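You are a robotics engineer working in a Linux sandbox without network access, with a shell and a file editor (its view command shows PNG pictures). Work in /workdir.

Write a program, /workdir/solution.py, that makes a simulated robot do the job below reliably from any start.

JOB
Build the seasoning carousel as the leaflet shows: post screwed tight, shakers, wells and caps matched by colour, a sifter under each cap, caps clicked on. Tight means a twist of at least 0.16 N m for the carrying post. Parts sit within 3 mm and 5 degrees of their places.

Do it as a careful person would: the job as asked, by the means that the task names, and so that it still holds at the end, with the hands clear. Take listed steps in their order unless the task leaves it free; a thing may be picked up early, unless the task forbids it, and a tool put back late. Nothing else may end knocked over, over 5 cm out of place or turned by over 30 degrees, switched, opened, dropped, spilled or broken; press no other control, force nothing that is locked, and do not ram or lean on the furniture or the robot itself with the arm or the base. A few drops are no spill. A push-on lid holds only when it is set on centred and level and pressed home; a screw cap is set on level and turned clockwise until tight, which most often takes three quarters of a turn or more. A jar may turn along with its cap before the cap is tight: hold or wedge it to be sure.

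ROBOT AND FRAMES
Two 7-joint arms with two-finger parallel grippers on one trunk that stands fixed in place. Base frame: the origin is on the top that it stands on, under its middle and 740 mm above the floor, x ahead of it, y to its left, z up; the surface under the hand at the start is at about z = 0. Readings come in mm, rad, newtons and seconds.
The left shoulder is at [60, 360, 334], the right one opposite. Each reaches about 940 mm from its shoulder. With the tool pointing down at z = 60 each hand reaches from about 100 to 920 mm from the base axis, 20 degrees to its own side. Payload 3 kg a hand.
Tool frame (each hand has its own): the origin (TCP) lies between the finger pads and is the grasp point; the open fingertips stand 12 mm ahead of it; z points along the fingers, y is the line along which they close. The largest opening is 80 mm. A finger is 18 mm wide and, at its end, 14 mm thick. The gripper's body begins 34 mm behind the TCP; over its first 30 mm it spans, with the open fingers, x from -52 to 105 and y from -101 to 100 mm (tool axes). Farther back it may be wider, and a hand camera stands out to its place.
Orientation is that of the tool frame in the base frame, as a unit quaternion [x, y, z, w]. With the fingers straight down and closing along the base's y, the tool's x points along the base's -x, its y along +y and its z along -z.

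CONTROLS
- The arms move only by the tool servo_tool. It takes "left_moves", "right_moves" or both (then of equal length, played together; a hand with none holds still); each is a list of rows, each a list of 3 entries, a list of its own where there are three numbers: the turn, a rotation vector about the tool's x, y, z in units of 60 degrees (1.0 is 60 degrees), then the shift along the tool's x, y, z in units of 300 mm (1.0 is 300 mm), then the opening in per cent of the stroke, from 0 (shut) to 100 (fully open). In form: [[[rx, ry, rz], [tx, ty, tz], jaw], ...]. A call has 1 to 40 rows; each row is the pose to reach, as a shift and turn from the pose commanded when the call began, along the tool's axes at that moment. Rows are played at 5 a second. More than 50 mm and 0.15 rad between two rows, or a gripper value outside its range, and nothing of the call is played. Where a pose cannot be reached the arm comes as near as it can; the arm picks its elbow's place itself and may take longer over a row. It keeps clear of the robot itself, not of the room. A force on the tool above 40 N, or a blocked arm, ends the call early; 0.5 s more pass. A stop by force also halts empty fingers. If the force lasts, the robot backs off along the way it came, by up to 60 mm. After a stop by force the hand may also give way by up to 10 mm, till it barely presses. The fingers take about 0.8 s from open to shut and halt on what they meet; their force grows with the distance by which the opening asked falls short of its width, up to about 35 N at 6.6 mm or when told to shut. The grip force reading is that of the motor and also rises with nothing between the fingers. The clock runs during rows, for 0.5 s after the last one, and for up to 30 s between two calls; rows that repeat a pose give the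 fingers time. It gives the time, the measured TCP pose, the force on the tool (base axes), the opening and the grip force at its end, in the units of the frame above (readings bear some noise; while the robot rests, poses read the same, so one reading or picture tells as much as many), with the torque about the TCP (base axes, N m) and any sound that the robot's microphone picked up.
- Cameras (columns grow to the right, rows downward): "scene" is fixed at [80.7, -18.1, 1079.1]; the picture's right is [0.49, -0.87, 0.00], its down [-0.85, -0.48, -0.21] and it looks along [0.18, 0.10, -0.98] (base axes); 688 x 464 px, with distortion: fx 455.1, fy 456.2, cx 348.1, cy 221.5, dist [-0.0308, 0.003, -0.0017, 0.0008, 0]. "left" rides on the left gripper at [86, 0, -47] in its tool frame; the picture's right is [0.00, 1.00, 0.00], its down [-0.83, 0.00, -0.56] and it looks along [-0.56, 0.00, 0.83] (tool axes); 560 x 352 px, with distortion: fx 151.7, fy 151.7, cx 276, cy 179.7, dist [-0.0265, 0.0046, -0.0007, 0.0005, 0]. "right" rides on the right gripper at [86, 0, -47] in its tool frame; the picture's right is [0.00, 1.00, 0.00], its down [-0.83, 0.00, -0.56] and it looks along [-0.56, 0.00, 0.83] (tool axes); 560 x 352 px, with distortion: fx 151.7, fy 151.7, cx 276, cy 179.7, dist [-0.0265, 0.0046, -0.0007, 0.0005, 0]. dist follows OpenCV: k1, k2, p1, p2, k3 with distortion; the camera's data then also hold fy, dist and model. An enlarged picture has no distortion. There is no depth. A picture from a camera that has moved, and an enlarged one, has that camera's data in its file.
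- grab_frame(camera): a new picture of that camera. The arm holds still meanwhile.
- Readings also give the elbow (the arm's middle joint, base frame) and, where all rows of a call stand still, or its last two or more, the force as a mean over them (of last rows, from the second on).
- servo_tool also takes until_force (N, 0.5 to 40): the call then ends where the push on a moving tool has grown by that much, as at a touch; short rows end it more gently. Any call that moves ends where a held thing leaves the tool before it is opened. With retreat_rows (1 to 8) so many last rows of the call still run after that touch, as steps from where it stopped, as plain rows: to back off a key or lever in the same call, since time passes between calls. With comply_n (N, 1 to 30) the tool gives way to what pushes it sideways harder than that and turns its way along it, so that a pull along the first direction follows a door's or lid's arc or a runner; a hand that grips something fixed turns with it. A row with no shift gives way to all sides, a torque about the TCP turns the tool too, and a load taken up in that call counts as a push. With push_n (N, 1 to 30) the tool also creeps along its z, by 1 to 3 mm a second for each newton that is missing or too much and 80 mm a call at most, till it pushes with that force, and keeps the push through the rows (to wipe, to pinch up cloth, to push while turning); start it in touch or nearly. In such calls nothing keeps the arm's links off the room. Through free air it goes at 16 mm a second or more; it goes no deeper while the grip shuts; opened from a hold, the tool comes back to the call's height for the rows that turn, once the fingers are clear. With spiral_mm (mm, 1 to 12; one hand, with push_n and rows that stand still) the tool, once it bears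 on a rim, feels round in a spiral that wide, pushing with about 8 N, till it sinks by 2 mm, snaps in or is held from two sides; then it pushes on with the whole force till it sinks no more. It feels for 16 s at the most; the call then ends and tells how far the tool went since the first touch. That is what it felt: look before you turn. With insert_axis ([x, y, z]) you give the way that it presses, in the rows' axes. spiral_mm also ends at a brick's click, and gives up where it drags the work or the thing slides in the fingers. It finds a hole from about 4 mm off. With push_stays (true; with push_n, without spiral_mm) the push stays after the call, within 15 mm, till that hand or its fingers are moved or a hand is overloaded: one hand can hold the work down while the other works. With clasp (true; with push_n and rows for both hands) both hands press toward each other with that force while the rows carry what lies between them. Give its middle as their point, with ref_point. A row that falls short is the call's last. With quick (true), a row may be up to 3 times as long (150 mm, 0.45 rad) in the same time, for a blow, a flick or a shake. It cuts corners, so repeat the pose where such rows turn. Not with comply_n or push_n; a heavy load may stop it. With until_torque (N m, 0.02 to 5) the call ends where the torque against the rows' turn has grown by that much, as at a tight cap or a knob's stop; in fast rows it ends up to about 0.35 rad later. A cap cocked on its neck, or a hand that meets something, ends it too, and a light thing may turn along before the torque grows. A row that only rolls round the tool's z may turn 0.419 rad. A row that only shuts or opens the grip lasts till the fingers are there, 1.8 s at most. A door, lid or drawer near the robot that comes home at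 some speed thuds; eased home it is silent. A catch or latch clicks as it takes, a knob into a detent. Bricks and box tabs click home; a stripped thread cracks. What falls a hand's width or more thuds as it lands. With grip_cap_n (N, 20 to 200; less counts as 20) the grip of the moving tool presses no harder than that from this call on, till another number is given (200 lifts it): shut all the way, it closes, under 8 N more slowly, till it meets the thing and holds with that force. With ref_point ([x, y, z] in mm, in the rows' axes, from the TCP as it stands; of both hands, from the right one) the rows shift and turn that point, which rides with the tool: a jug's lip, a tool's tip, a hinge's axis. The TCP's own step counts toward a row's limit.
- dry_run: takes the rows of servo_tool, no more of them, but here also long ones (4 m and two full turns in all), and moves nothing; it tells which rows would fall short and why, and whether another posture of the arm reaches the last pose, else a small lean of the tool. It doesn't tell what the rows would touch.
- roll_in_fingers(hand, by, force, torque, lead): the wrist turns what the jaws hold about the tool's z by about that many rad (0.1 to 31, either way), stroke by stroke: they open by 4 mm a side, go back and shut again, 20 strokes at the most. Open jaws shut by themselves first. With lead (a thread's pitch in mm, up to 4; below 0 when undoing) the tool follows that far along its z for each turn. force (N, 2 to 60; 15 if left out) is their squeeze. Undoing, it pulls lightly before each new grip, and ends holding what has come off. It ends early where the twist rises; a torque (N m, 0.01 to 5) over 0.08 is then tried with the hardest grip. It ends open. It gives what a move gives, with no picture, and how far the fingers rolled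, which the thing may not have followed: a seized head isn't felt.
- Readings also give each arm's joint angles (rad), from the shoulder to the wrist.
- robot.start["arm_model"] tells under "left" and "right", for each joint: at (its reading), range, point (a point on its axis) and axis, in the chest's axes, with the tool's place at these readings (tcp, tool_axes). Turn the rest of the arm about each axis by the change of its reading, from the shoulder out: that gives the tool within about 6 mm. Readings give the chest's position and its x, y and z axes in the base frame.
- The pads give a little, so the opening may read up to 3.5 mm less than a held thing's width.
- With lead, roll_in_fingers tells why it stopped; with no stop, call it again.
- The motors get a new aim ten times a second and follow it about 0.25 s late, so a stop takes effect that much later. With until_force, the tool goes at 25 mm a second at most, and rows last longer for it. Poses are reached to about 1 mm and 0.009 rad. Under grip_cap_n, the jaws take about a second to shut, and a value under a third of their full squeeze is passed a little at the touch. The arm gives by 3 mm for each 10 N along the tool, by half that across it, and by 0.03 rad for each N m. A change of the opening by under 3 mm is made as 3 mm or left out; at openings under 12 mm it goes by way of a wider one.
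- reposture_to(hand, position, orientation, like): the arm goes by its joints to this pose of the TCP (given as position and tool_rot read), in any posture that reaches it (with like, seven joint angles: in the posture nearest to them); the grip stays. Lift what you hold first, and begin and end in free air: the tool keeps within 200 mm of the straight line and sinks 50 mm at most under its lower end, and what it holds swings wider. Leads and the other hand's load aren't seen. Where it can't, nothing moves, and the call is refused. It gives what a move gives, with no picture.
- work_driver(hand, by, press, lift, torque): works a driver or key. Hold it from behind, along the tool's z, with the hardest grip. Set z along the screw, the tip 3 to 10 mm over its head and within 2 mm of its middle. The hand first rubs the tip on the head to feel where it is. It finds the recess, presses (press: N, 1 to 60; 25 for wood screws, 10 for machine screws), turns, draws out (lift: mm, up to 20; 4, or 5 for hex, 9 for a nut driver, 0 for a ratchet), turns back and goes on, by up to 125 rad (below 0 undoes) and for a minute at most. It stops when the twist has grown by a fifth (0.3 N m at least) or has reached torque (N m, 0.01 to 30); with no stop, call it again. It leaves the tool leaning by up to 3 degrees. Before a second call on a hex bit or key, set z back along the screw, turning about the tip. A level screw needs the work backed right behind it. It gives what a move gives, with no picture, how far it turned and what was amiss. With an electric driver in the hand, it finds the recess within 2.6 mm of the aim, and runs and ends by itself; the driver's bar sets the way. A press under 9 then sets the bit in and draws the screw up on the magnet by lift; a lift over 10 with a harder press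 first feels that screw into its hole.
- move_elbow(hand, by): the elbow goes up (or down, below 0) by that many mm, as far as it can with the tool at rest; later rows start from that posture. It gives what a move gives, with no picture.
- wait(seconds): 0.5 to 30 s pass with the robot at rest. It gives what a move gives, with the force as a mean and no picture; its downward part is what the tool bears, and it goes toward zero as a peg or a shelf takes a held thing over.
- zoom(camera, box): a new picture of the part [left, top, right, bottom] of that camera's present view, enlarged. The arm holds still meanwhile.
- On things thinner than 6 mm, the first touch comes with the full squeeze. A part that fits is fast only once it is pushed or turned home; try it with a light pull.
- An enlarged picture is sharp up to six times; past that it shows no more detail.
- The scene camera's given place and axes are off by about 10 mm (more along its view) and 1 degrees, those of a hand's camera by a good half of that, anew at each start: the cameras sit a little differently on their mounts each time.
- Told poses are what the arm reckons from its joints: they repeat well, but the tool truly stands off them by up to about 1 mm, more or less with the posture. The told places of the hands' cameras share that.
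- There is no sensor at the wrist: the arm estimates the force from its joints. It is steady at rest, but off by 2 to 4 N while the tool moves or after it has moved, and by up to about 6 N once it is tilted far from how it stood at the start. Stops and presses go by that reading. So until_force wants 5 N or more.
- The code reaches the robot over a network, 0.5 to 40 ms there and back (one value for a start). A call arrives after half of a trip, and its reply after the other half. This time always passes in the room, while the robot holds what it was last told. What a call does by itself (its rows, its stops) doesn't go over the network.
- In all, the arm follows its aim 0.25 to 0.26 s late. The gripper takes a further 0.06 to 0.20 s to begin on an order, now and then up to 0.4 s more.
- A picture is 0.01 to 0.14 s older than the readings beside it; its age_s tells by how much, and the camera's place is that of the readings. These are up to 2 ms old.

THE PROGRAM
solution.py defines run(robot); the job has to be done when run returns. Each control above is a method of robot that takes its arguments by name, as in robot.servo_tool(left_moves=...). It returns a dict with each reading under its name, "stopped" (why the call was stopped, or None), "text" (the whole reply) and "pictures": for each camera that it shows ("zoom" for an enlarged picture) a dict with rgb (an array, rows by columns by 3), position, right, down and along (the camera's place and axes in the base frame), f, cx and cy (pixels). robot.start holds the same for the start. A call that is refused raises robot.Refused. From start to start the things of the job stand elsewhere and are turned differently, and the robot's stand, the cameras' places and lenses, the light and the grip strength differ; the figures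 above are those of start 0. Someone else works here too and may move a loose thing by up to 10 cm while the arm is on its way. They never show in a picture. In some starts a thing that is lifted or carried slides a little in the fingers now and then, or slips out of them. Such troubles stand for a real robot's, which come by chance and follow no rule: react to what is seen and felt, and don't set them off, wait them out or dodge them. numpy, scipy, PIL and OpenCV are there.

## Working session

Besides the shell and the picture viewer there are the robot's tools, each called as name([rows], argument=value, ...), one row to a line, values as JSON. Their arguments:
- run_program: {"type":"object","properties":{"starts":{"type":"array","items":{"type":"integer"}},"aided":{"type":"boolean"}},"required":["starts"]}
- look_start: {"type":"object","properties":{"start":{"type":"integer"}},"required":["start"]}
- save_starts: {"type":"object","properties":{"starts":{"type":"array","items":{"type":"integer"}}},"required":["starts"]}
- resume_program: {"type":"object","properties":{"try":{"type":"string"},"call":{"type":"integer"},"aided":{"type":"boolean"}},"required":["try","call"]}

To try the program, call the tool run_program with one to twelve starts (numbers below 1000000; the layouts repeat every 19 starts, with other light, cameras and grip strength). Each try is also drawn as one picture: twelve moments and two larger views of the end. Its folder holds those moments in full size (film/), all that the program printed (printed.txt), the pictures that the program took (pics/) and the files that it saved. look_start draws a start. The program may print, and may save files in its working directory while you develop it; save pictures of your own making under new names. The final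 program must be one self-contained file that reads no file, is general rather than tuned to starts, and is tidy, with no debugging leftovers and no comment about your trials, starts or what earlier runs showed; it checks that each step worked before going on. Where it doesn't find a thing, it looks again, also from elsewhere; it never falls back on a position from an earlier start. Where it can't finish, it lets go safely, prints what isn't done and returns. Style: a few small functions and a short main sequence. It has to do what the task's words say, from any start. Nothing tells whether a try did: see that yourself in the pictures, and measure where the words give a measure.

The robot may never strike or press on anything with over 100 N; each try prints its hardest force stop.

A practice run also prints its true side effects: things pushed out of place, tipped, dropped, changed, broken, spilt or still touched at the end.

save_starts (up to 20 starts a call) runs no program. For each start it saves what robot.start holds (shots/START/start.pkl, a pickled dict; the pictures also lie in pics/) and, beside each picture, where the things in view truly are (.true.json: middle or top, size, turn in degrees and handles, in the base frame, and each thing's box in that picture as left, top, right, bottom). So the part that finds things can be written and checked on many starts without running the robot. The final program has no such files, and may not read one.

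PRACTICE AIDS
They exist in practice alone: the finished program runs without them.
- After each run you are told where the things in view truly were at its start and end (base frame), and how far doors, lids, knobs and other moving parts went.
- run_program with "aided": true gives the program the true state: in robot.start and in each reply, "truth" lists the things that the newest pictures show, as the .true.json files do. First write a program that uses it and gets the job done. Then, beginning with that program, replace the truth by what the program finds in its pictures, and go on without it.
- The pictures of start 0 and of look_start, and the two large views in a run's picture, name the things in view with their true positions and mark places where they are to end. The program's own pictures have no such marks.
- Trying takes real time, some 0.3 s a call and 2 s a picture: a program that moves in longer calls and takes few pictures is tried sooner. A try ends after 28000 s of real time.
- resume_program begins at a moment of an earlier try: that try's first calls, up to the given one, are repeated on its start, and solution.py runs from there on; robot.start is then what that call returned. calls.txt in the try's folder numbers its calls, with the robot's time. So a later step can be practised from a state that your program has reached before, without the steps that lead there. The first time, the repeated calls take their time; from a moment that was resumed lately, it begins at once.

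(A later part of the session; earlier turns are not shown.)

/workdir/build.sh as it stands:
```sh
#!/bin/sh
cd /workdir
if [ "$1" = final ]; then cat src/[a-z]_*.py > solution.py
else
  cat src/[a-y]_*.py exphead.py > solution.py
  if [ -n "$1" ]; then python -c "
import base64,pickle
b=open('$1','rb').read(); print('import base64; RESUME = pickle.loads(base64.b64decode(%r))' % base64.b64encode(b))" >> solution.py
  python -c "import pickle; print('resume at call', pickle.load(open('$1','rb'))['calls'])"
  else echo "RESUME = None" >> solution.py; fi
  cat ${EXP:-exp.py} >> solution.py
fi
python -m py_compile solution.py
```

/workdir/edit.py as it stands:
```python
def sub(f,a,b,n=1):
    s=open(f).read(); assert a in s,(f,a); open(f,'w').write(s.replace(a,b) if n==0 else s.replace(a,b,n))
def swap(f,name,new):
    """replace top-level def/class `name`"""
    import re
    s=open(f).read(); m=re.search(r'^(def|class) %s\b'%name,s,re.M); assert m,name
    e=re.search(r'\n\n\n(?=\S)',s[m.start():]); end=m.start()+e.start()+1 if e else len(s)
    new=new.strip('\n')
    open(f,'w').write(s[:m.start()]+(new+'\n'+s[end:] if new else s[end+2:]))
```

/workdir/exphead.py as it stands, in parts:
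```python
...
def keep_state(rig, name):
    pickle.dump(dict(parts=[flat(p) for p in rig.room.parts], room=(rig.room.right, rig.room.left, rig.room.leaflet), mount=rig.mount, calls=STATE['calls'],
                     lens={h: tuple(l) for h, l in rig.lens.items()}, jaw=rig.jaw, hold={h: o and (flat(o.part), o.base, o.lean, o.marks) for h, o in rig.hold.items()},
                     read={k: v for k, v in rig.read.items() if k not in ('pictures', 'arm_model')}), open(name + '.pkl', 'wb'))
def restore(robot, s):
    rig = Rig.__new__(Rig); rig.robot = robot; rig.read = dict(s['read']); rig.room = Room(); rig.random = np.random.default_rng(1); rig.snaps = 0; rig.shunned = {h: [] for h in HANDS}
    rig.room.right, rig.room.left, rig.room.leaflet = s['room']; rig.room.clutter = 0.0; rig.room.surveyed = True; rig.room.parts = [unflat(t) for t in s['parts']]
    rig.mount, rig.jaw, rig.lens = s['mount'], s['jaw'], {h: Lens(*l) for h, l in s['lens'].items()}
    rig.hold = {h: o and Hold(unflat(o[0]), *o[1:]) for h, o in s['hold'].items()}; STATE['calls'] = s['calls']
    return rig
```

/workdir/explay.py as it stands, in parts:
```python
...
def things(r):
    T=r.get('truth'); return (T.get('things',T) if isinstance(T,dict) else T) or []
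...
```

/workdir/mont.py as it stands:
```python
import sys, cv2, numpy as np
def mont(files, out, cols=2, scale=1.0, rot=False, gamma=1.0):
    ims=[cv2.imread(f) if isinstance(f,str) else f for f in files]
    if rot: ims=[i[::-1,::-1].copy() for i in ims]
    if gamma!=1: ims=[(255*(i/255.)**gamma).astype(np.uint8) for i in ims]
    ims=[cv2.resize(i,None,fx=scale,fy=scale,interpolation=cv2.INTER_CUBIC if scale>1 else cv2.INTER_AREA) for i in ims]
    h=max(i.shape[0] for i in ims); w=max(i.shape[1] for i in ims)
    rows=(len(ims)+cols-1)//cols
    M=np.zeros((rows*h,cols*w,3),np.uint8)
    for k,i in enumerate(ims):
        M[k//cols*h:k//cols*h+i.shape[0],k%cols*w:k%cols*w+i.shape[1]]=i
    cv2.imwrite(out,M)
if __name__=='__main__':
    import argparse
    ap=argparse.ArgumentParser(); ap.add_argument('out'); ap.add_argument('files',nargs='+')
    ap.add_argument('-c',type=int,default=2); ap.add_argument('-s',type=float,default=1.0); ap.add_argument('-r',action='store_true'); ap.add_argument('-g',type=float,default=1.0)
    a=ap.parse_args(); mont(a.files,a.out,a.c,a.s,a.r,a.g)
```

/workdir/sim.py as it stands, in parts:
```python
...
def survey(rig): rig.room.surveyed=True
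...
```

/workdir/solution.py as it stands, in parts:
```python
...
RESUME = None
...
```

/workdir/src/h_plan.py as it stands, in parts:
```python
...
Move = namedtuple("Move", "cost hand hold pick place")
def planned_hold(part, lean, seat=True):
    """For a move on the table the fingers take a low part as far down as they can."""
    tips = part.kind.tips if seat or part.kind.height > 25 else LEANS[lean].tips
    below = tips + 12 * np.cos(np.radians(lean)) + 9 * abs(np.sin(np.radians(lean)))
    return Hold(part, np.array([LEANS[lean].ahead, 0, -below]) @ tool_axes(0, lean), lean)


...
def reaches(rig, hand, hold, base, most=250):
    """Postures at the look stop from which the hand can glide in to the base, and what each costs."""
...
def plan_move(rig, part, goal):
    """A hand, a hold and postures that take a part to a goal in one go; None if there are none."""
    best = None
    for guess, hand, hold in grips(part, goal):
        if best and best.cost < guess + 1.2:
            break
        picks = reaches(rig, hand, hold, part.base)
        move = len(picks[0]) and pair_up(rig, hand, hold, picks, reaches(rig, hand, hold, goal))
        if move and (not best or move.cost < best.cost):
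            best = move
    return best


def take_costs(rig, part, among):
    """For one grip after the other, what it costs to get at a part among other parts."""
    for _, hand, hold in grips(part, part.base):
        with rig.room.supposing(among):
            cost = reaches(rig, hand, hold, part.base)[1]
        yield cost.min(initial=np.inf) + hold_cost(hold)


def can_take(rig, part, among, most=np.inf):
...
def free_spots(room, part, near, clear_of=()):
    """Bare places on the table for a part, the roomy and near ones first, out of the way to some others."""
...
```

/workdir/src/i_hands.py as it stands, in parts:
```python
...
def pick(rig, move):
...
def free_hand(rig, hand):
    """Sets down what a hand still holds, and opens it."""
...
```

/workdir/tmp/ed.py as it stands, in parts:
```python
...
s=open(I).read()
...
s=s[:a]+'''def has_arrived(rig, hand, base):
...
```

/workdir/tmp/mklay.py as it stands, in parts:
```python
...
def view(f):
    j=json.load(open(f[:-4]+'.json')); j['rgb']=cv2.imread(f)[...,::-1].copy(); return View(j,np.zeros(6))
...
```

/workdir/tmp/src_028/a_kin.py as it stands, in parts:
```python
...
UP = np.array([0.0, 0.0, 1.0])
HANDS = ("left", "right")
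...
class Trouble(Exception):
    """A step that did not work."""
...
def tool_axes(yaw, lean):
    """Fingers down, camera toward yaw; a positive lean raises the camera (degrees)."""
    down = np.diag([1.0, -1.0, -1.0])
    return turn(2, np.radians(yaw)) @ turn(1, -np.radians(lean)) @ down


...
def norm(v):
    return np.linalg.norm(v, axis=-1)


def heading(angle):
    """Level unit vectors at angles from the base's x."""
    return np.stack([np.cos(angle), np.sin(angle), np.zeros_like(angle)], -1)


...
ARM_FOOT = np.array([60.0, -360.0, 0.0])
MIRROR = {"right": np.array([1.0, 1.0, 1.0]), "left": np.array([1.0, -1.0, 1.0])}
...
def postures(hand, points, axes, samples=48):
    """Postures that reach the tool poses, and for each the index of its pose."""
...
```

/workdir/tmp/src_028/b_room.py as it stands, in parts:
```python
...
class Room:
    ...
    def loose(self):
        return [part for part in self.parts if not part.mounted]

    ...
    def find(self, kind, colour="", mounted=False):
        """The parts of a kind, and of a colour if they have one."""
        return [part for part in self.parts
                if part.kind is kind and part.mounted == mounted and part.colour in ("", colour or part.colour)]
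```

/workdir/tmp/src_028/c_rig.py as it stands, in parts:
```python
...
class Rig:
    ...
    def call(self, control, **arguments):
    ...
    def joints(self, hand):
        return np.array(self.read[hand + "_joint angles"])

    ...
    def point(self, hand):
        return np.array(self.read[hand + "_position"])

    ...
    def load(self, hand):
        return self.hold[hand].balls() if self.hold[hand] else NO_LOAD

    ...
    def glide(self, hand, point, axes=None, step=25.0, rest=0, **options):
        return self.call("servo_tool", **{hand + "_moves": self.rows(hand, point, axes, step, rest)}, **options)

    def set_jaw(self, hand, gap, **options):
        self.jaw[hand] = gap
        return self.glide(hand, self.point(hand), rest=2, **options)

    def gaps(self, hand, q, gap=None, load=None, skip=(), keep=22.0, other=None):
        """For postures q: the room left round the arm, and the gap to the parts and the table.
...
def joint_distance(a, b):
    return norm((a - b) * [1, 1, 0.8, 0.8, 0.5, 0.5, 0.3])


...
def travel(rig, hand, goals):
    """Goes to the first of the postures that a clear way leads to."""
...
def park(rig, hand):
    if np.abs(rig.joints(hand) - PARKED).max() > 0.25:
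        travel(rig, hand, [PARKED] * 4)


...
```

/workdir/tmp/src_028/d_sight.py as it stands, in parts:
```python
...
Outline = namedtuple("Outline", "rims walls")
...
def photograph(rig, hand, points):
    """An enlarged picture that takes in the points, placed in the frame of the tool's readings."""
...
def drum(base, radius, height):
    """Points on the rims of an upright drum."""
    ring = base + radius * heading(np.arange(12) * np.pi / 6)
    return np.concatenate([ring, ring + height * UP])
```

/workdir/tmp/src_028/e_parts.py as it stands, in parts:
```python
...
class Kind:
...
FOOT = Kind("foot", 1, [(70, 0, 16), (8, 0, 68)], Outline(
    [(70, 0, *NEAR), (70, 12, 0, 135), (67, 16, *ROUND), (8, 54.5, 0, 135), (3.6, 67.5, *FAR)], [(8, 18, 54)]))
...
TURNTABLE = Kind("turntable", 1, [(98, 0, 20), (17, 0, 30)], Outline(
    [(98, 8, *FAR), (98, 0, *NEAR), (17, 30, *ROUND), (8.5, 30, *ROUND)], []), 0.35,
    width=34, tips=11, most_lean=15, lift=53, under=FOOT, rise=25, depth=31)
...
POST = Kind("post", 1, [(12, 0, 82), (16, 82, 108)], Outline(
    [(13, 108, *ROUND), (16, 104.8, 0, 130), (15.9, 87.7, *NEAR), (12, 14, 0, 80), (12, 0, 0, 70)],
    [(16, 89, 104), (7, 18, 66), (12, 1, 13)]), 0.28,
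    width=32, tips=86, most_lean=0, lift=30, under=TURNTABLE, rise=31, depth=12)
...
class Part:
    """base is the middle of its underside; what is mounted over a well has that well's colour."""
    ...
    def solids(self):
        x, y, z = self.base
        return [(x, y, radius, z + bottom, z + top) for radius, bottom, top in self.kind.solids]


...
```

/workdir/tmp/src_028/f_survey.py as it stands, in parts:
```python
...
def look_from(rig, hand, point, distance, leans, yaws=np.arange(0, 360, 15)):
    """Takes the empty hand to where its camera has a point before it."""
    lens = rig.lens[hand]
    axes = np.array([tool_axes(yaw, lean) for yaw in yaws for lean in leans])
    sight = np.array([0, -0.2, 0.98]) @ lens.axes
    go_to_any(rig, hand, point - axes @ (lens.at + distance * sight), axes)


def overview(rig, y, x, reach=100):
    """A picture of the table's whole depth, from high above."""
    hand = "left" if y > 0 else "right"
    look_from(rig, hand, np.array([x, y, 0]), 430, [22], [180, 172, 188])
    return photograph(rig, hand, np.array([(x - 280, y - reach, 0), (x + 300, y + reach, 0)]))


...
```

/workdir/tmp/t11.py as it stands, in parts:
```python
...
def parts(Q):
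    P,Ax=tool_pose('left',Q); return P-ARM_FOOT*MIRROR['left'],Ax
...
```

```bash
cd /workdir && cat > exp_drop_body.py <<'P'
def save_view(view, name):
    pickle.dump((dict(view.picture), view.eye, view.axes), open('ov/%s.view' % name, 'wb')); cv2.imwrite('ov/%s.jpg' % name, view.picture['rgb'][..., ::-1])
def views_round(rig, point):
    hand = min(HANDS, key=lambda hand: abs(norm(point - ARM_FOOT * MIRROR[hand]) - 450)); views = []
    for yaw in range(45, 360, 90):
        with suppress(Trouble):
            look_from(rig, hand, point, 240, [-8, 0], yaw + np.array([0, -15, 15, -30, 30]))
            views.append(photograph(rig, hand, drum(point - 40 * UP, 85, 80)))
    return views
def run(robot):
    rig = restore(robot, RESUME); room = rig.room; rng = np.random.default_rng(SEED); dropped = []
    for h in HANDS: free_hand(rig, h)
    for kind, swing, where in DROPS:
        try:
            part = min(room.find(kind), key=lambda p: abs(norm(p.base - [330, 0, 0]) - 150))
            hand, hold, q = min(((h, o, reaches(rig, h, o, part.base)) for h in HANDS for o in [planned_hold(part, l, False) for l in (0, 15)]), key=lambda t: t[2][1].min(initial=99))
            pick(rig, Move(0, hand, hold, q[0][q[1].argmin()], None))
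            if where == 'table': at = free_spots(room, part, np.array([330, rng.uniform(room.right + 250, room.left - 250), 0]))[0] + 110 * UP
            else:
                o = room.find(FOOT, mounted=True)[0] if where == 'foot' else room.find(TURNTABLE)[0]
                at = o.base + rng.uniform(45, 85) * heading(np.array(rng.uniform(0, 7))) + (max(s[4] for p in room.parts if norm((p.base - o.base)[:2]) < 80 and p.kind is not POST for s in p.solids()) + 70) * UP
            axes = tool_axes(np.arange(0, 360, 15), hold.lean + swing); at = at + kind.height / 2 * UP
            q = postures(hand, np.tile(at, (len(axes), 1)), axes)[0]; arm, parts = rig.gaps(hand, q, load=rig.load(hand)); q = q[(arm > 5) & (parts > 8)]
            travel(rig, hand, q[np.argsort(joint_distance(rig.joints(hand), q))][:40:8])
            rig.set_jaw(hand, 80); rig.hold[hand] = None; rig.call('wait', seconds=4); rig.glide(hand, rig.point(hand) + 50 * UP)
            T = [t for t in things(rig.call('grab_frame', camera=hand)) + things(rig.call('grab_frame', camera='scene')) if kind.name in t['name'].split()[-1]
                 and all(norm(np.array(t['centre']) - p.base - p.kind.height / 2 * UP) > 8 for p in room.parts) and all(norm(np.array(t['centre']) - d[1]['centre']) > 8 for d in dropped)]
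            t = min(T, key=lambda t: norm(np.array(t['centre']) - at)); print(kind.name, swing, where, at.round(), t['centre'], t['tilt'], end='; ')
            dropped.append((kind, t)); room.parts.append(Part(Kind('lump', 1, [(45, 0, t['centre'][2] + 35)], Outline([], [])), np.r_[t['centre'][:2], 0], mounted=True))
        except (Trouble, ValueError) as e:
            print(kind.name, 'XX', e, end='; ')
            for h in HANDS: free_hand(rig, h)
    truth = []
    for k, (kind, t) in enumerate(dropped):
        for j, v in enumerate(views_round(rig, np.array(t['centre']) + rng.normal(0, 6, 3))): save_view(v, 'near%02d_%d' % (k, j)); seen = things(dict(truth=STATE['truth']))
        t = min([u for u in seen if u['name'] == t['name']] or [t], key=lambda u: norm(np.array(u['centre']) - t['centre'])); truth.append((kind.name, t))
    room.parts = [p for p in room.parts if p.kind.name != 'lump']; room.clutter = 110.; k = 0
    for x, count in (330, 4), (420, 5), (250, 3):
        for y in np.linspace(room.left - 220, room.right + 220, count) + rig.random.uniform(-25, 25):
            with suppress(Trouble): save_view(overview(rig, y, x), 'far%02d' % k); k += 1
    pickle.dump(truth, open('truth.pkl', 'wb')); keep_state(rig, 'end')
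P
mk(){ (cat explay.py; echo "$1"; cat exp_drop_body.py) > exp_drop.py; }
mk "SEED=1; DROPS=[(CAP,60,'table'),(CAP,100,'table'),(CAP,80,'table'),(SIFTER,100,'table'),(SIFTER,70,'table'),(SIFTER,40,'turntable'),(SHAKER,60,'table'),(SHAKER,30,'turntable'),(POST,30,'table'),(BEARING,30,'foot')]"
EXP=exp_drop.py ./build.sh runs/029_start132/state00.pkl; python - <<'P'
import pickle
for n in (0,1,5,9,14): print(n,pickle.load(open('runs/029_start132/state%02d.pkl'%n,'rb'))['calls'])
P
```

```text
resume at call 86
0 86
1 133
5 334
9 483
14 664
```

resume_program(try="029_start132", call=86, aided=true)

```text
start 132: the program ran to its end; ended at 174 s after 48 calls; force stops 0; side effects: none; picture: runs/031_start132/film.png
truly, at the start (base frame, mm): thrust bearing middle [328.0, -220.0, 5.0], turned -93.0 degrees; turntable middle [384.0, -27.0, 15.0], turned -68.0 degrees; salt shaker middle [415.0, 449.0, 34.0], turned -58.0 degrees; sifter middle [163.0, 246.0, 8.0], turned -122.0 degrees; sugar shaker middle [373.0, 635.0, 34.0], turned -56.0 degrees; sifter middle [206.0, 377.0, 8.0], turned -61.0 degrees; chilli shaker middle [331.0, 310.0, 34.0], turned -67.0 degrees; sifter middle [303.0, 379.0, 8.0], turned -89.0 degrees; pepper shaker middle [291.0, 533.0, 34.0], turned -83.0 degrees; cumin shaker middle [438.0, 271.0, 34.0], turned -100.0 degrees; carrying post middle [428.0, -201.0, 54.0], turned -70.0 degrees; shaker cap middle [124.0, -83.0, 11.0], turned -99.0 degrees; shaker cap middle [184.0, 164.0, 11.0], turned -84.0 degrees; shaker cap middle [214.0, 34.0, 11.0], turned -66.0 degrees; shaker cap middle [169.0, -199.0, 11.0], turned -60.0 degrees; shaker cap middle [212.0, -57.0, 11.0], turned -97.0 degrees
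truly, at the end (base frame, mm): thrust bearing middle [328.0, -220.0, 5.0], turned -93.0 degrees; turntable middle [384.0, -27.0, 15.0], turned -68.0 degrees; salt shaker middle [415.0, 449.0, 34.0], turned -58.0 degrees; sifter middle [163.0, 246.0, 8.0], turned -122.0 degrees; sugar shaker middle [373.0, 635.0, 34.0], turned -56.0 degrees; sifter middle [206.0, 377.0, 8.0], turned -61.0 degrees; chilli shaker middle [331.0, 310.0, 34.0], turned -67.0 degrees; sifter middle [303.0, 379.0, 8.0], turned -89.0 degrees; pepper shaker middle [291.0, 533.0, 34.0], turned -83.0 degrees; sifter middle [141.0, 447.0, 8.0], turned -69.0 degrees; cumin shaker middle [438.0, 271.0, 34.0], turned -100.0 degrees; sifter middle [188.0, 523.0, 8.0], turned -112.0 degrees; carrying post middle [428.0, -201.0, 54.0], turned -70.0 degrees; shaker cap middle [124.0, -83.0, 11.0], turned -99.0 degrees; shaker cap middle [184.0, 164.0, 11.0], turned -84.0 degrees; shaker cap middle [214.0, 34.0, 11.0], turned -66.0 degrees
cap XX min() iterable argument is empty; cap XX min() iterable argument is empty; cap XX min() iterable argument is empty; sifter XX min() iterable argument is empty; sifter XX min() iterable argument is empty; sifter XX min() iterable argument is empty; shaker XX min() iterable argument is empty; shaker XX min() iterable argument is empty; post XX min() iterable argument is empty; bearing XX min() iterable argument is empty;
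```

```bash
cd /workdir && python - <<'P'
from edit import sub
sub('exp_drop_body.py',"    for h in HANDS: free_hand(rig, h)\n    for kind","    for h in HANDS: free_hand(rig, h)\n    if not room.loose(): survey(rig)\n    for kind")
P
cat > mkdrop.sh <<'P'
#!/bin/sh
(cat explay.py; echo "$2"; cat exp_drop_body.py) > exp_drop.py; EXP=exp_drop.py ./build.sh $1
P
chmod +x mkdrop.sh; ./mkdrop.sh runs/029_start132/state00.pkl "SEED=1; DROPS=[(CAP,60,'table'),(CAP,100,'table'),(CAP,80,'table'),(SIFTER,100,'table'),(SIFTER,70,'table'),(SIFTER,40,'turntable'),(SHAKER,60,'table'),(SHAKER,30,'turntable'),(POST,30,'table'),(BEARING,30,'foot')]"
```

```text
resume at call 86
```

resume_program(try="029_start132", call=86, aided=true)

```text
start 132: the program ran to its end; ended at 523 s after 282 calls; force stops 0; side effects: none; picture: runs/032_start132/film.png
truly, at the start (base frame, mm): thrust bearing middle [328.0, -220.0, 5.0], turned -93.0 degrees; turntable middle [384.0, -27.0, 15.0], turned -68.0 degrees; salt shaker middle [415.0, 449.0, 34.0], turned -58.0 degrees; sifter middle [163.0, 246.0, 8.0], turned -122.0 degrees; sugar shaker middle [373.0, 635.0, 34.0], turned -56.0 degrees; sifter middle [206.0, 377.0, 8.0], turned -61.0 degrees; chilli shaker middle [331.0, 310.0, 34.0], turned -67.0 degrees; sifter middle [303.0, 379.0, 8.0], turned -89.0 degrees; pepper shaker middle [291.0, 533.0, 34.0], turned -83.0 degrees; cumin shaker middle [438.0, 271.0, 34.0], turned -100.0 degrees; carrying post middle [428.0, -201.0, 54.0], turned -70.0 degrees; shaker cap middle [124.0, -83.0, 11.0], turned -99.0 degrees; shaker cap middle [184.0, 164.0, 11.0], turned -84.0 degrees; shaker cap middle [214.0, 34.0, 11.0], turned -66.0 degrees; shaker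 cap middle [169.0, -199.0, 11.0], turned -60.0 degrees; shaker cap middle [212.0, -57.0, 11.0], turned -97.0 degrees
truly, at the end (base frame, mm): thrust bearing middle [387.0, 198.0, 13.0], turned 97.0 degrees; turntable middle [384.0, -27.0, 15.0], turned -68.0 degrees; salt shaker middle [415.0, 449.0, 34.0], turned -58.0 degrees; sifter middle [163.0, 246.0, 8.0], turned -122.0 degrees; sugar shaker middle [373.0, 635.0, 34.0], turned -56.0 degrees; sifter middle [206.0, 377.0, 8.0], turned -61.0 degrees; chilli shaker middle [331.0, 310.0, 34.0], turned -67.0 degrees; sifter middle [303.0, 379.0, 8.0], turned -89.0 degrees; pepper shaker middle [291.0, 533.0, 34.0], turned -83.0 degrees; sifter middle [141.0, 447.0, 8.0], turned -69.0 degrees; cumin shaker middle [421.0, 344.0, 34.0], turned -108.0 degrees; sifter middle [188.0, 523.0, 8.0], turned -112.0 degrees; carrying post middle [550.0, -163.0, 14.0], turned 177.0 degrees; shaker cap middle [124.0, -83.0, 11.0], turned -99.0 degrees; shaker cap middle [184.0, 164.0, 11.0], turned -84.0 degrees; shaker cap middle [267.0, -13.0, 16.0], turned 115.0 degrees
cap XX min() iterable argument is empty; cap XX need at least one array to concatenate; cap 80 table [200.   4. 122.] [267.0, -13.0, 16.0] 169; sifter XX attempt to get argmin of an empty sequence; sifter XX attempt to get argmin of an empty sequence; sifter XX attempt to get argmin of an empty sequence; shaker XX need at least one array to concatenate; shaker XX no clear way for the right arm; post 30 table [ 500. -196.  164.] [550.0, -163.0, 14.0] 87; bearing 30 foot [354. 161. 142.] [387.0, 198.0, 13.0] 20;
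```

```bash
cd /workdir && ./lg.sh 032 200 all | cut -c1-170 | head -50; python - <<'P'
import glob
from mont import mont
fs=sorted(glob.glob('runs/032_start132/ov/near*.jpg')); print(len(fs)); mont(fs,'tmp/m.png',4,0.7)
import cv2; print(cv2.imread(fs[0]).shape, cv2.imread(glob.glob('runs/032_start132/ov/far*.jpg')[0]).shape)
P
```

```text
== 032_start132
102 SURVEY -416.0 780.0 [538.44 150.03 -0.04 460.] [('turntable', 383, -27), ('yellow cap', 183, 165), ('red cap', 213, 35), ('blue cap', 123, -83), ('green cap', 211, -5
109 loc green cap [212.2 -56.8 -0.] d [1.2 -0.8 -0.] q 0.84 #1
112 loc green cap [212.3 -56.7 -0.1] d [0. 0.2 -0.1] q 0.76 #2
116 ref green cap 62 #3
135 loc red cap [213.8 34.6 -0.] d [0.8 -0.4 -0.] q 0.83 #4
138 loc red cap [213.9 34.8 0.] d [0.1 0.2 0.] q 0.73 #5
142 ref red cap 66 #6
147 hold red cap [0. 0. 0. 0.] at [220. -56.3 103.3] q 0.90 #7 TRUE (0.7 -0.0 -0.8) tilt 0
149 lower [0. 0.6 -0.2] w 49.9
154 loc red cap [219.7 -75.9 -0.] d [-0.3 -0.5 -0.] q 0.84 #8
164 loc red cap [220.2 -76.3 0.] d [0.5 -0.5 0.] q 0.86 #9
167 loc red cap [220. -76.2 -0.1] d [-0.1 0.2 -0.1] q 0.84 #10
171 ref red cap 67 #11
176 servo_tool left {} [199.7 3.9 122.] F [-1.2 -0.4 -2.3] T [0.31 0.31 -0.3] w 80.0 heard: thud
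189 loc green shaker [438.2 271.5 0.] d [1.2 0.5 0.] q 0.72 #12
192 loc green shaker [438.3 271.2 0.2] d [0.1 -0.3 0.2] q 0.66 #13
196 ref green shaker 227 #14
201 hold green shaker [0. 0. 0. 0.] at [420.1 343.3 115.5] q 0.67 #15 TRUE (0.6 0.1 0.5) tilt 1
203 lower [0.3 0.4 0.] w 45.1
208 loc green shaker [420.4 344.1 0.1] d [0.1 -0.2 0.1] q 0.72 #16
219 loc post [428.1 -201.1 -0.] d [1.1 0.9 -0.] q 0.63 #17
222 loc post [428.1 -200.7 0.] d [-0.1 0.3 0.] q 0.51 #18
226 ref post 101 #19
237 loc bearing [327.6 -219.5 0.2] d [1.6 1.5 0.2] q 0.78 #20
240 loc bearing [327.6 -219.6 0.3] d [0. -0.2 0.3] q 0.93 #21
244 ref bearing 121 #22
251 servo_tool left {} [354.7 160.3 142.5] F [0.4 -1.3 0.8] T [0.27 -0.1 -0.15] w 80.0 heard: thud
12
(350, 560, 3) (350, 560, 3)
```

View /workdir/tmp/m.png

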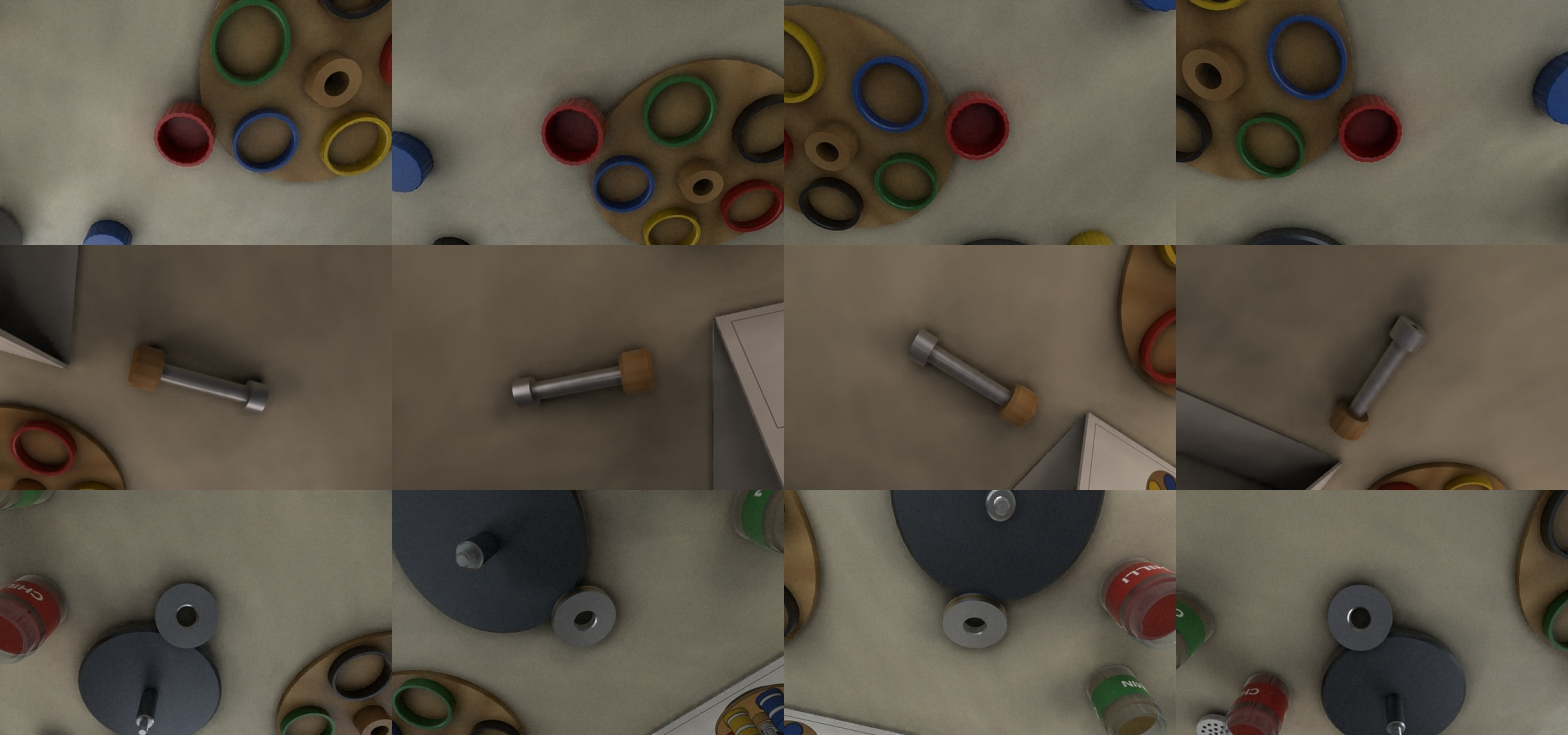

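```bash
cd /workdir && python - <<'P'
s=open('exp_drop_body.py').read()
a=s.index("            part = min(room.find(kind)"); b=s.index("            rig.set_jaw(hand, 80)")
s=s[:a]+'''            best = None
            for part in sorted(room.find(kind), key=lambda p: norm(p.base - [330, 0, 0])):
                best = min(((h, o, reaches(rig, h, o, part.base)) for h in HANDS for o in [planned_hold(part, l, False) for l in (-15, 0, 15)]), key=lambda t: t[2][1].min(initial=99))
                if len(best[2][1]): break
            hand, hold, q = best
            pick(rig, Move(0, hand, hold, q[0][q[1].argmin()], None))
            for tries in range(8):
                if where == 'table': at = free_spots(room, part, np.array([350, rng.uniform(room.right + 250, room.left - 250), 0]))[0] + (40 + 10 * tries) * UP
                else:
                    o = room.find(FOOT, mounted=True)[0] if where == 'foot' else room.find(TURNTABLE)[0]
                    at = o.base + rng.uniform(35, 75) * heading(np.array(rng.uniform(0, 7))) + (max(s[4] for p in room.parts if norm((p.base - o.base)[:2]) < 80 and p.kind is not POST for s in p.solids()) + 40 + 8 * tries) * UP
                axes = tool_axes(np.arange(0, 360, 15), hold.lean + swing); at = at + kind.height / 2 * UP
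                q = postures(hand, np.tile(at, (len(axes), 1)), axes)[0]
                if not len(q): continue
                arm, parts = rig.gaps(hand, q, load=rig.load(hand)); q = q[(arm > 5) & (parts > 8)]
                with suppress(Trouble):
                    travel(rig, hand, q[np.argsort(joint_distance(rig.joints(hand), q))][:40:14]); break
            else: raise Trouble('no drop')
'''+s[b:]
s=s.replace("things(rig.call('grab_frame', camera='scene'))","things((park(rig, hand), rig.call('grab_frame', camera='scene'))[1])")
open('exp_drop_body.py','w').write(s)
P
./mkdrop.sh runs/029_start128/state01.pkl "SEED=2; DROPS=[(CAP,70,'table'),(CAP,85,'table'),(CAP,60,'table'),(SIFTER,100,'table'),(SIFTER,85,'table'),(SIFTER,70,'table'),(SIFTER,10,'turntable'),(SHAKER,60,'table'),(SHAKER,80,'table'),(SHAKER,30,'turntable'),(POST,30,'table')]"
```

```text
resume at call 130
```

resume_program(try="029_start128", call=130, aided=true)

```text
start 128: the program ran to its end; ended at 788 s after 416 calls; force stops 0; side effects: none; picture: runs/033_start128/film.png
truly, at the start (base frame, mm): thrust bearing middle [323.0, -300.0, 5.0], turned -92.0 degrees; turntable middle [392.0, -127.0, 15.0], turned -74.0 degrees; salt shaker middle [418.0, 314.0, 34.0], turned -125.0 degrees; sifter middle [181.0, 154.0, 8.0], turned -63.0 degrees; sugar shaker middle [423.0, 397.0, 34.0], turned -129.0 degrees; sifter middle [169.0, 220.0, 8.0], turned -90.0 degrees; chilli shaker middle [430.0, 216.0, 34.0], turned -68.0 degrees; sifter middle [153.0, 283.0, 8.0], turned -89.0 degrees; pepper shaker middle [407.0, 480.0, 34.0], turned -103.0 degrees; sifter middle [332.0, 465.0, 8.0], turned -94.0 degrees; cumin shaker middle [336.0, 326.0, 34.0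], turned -96.0 degrees; sifter middle [303.0, 556.0, 8.0], turned -90.0 degrees; carrying post middle [395.0, -336.0, 54.0], turned -93.0 degrees; shaker cap middle [122.0, -200.0, 11.0], turned -96.0 degrees; shaker cap middle [207.0, -29.0, 11.0], turned -88.0 degrees; shaker cap middle [135.0, -99.0, 11.0], turned -73.0 degrees
truly, at the end (base frame, mm): thrust bearing middle [300.0, 91.0, 21.0], turned 127.0 degrees; turntable middle [392.0, -127.0, 15.0], turned -74.0 degrees; salt shaker middle [410.0, -195.0, 54.0], turned -148.0 degrees; sifter middle [388.0, -401.0, 8.0], turned 26.0 degrees; sugar shaker middle [423.0, 397.0, 34.0], turned -129.0 degrees; sifter middle [509.0, -456.0, 8.0], turned -106.0 degrees; chilli shaker middle [246.0, -115.0, 23.0], turned -2.0 degrees; sifter middle [153.0, 283.0, 8.0], turned -89.0 degrees; pepper shaker middle [407.0, 480.0, 34.0], turned -103.0 degrees; sifter middle [342.0, -192.0, 16.0], turned -72.0 degrees; cumin shaker middle [336.0, 326.0, 34.0], turned -96.0 degrees; sifter middle [303.0, 556.0, 8.0], turned -90.0 degrees; carrying post middle [425.0, 234.0, 14.0], turned -100.0 degrees; shaker cap middle [122.0, -200.0, 11.0], turned -96.0 degrees; shaker cap middle [499.0, -274.0, 25.0], turned -180.0 degrees; shaker cap middle [179.0, -38.0, 11.0], turned -72.0 degrees
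cap 70 table [ 500. -276.   52.] [499.0, -274.0, 25.0] 90; cap XX min() iterable argument is empty; cap XX the red cap is not where it was; sifter XX no clear way for the right arm; sifter 85 table [ 440. -416.   58.] [388.0, -401.0, 8.0] 0; sifter 70 table [ 520. -416.   48.] [509.0, -456.0, 8.0] 0; sifter 10 turntable [ 387. -173.   78.] [342.0, -192.0, 16.0] 0; shaker 60 table [ 220. -156.   84.] [246.0, -115.0, 23.0] 90; shaker XX no clear way for the right arm; shaker 30 turntable [ 391. -179.  104.] [410.0, -195.0, 54.0] 0; post 30 table [420. 244.  94.] [425.0, 234.0, 14.0] 87;
```

```bash
cd /workdir && python - <<'P'
import glob
from mont import mont
fs=sorted(glob.glob('runs/033*/ov/near*_[02].jpg')); print(len(fs)); mont(fs,'tmp/m.png',4,0.7)
P
```

```text
14
```

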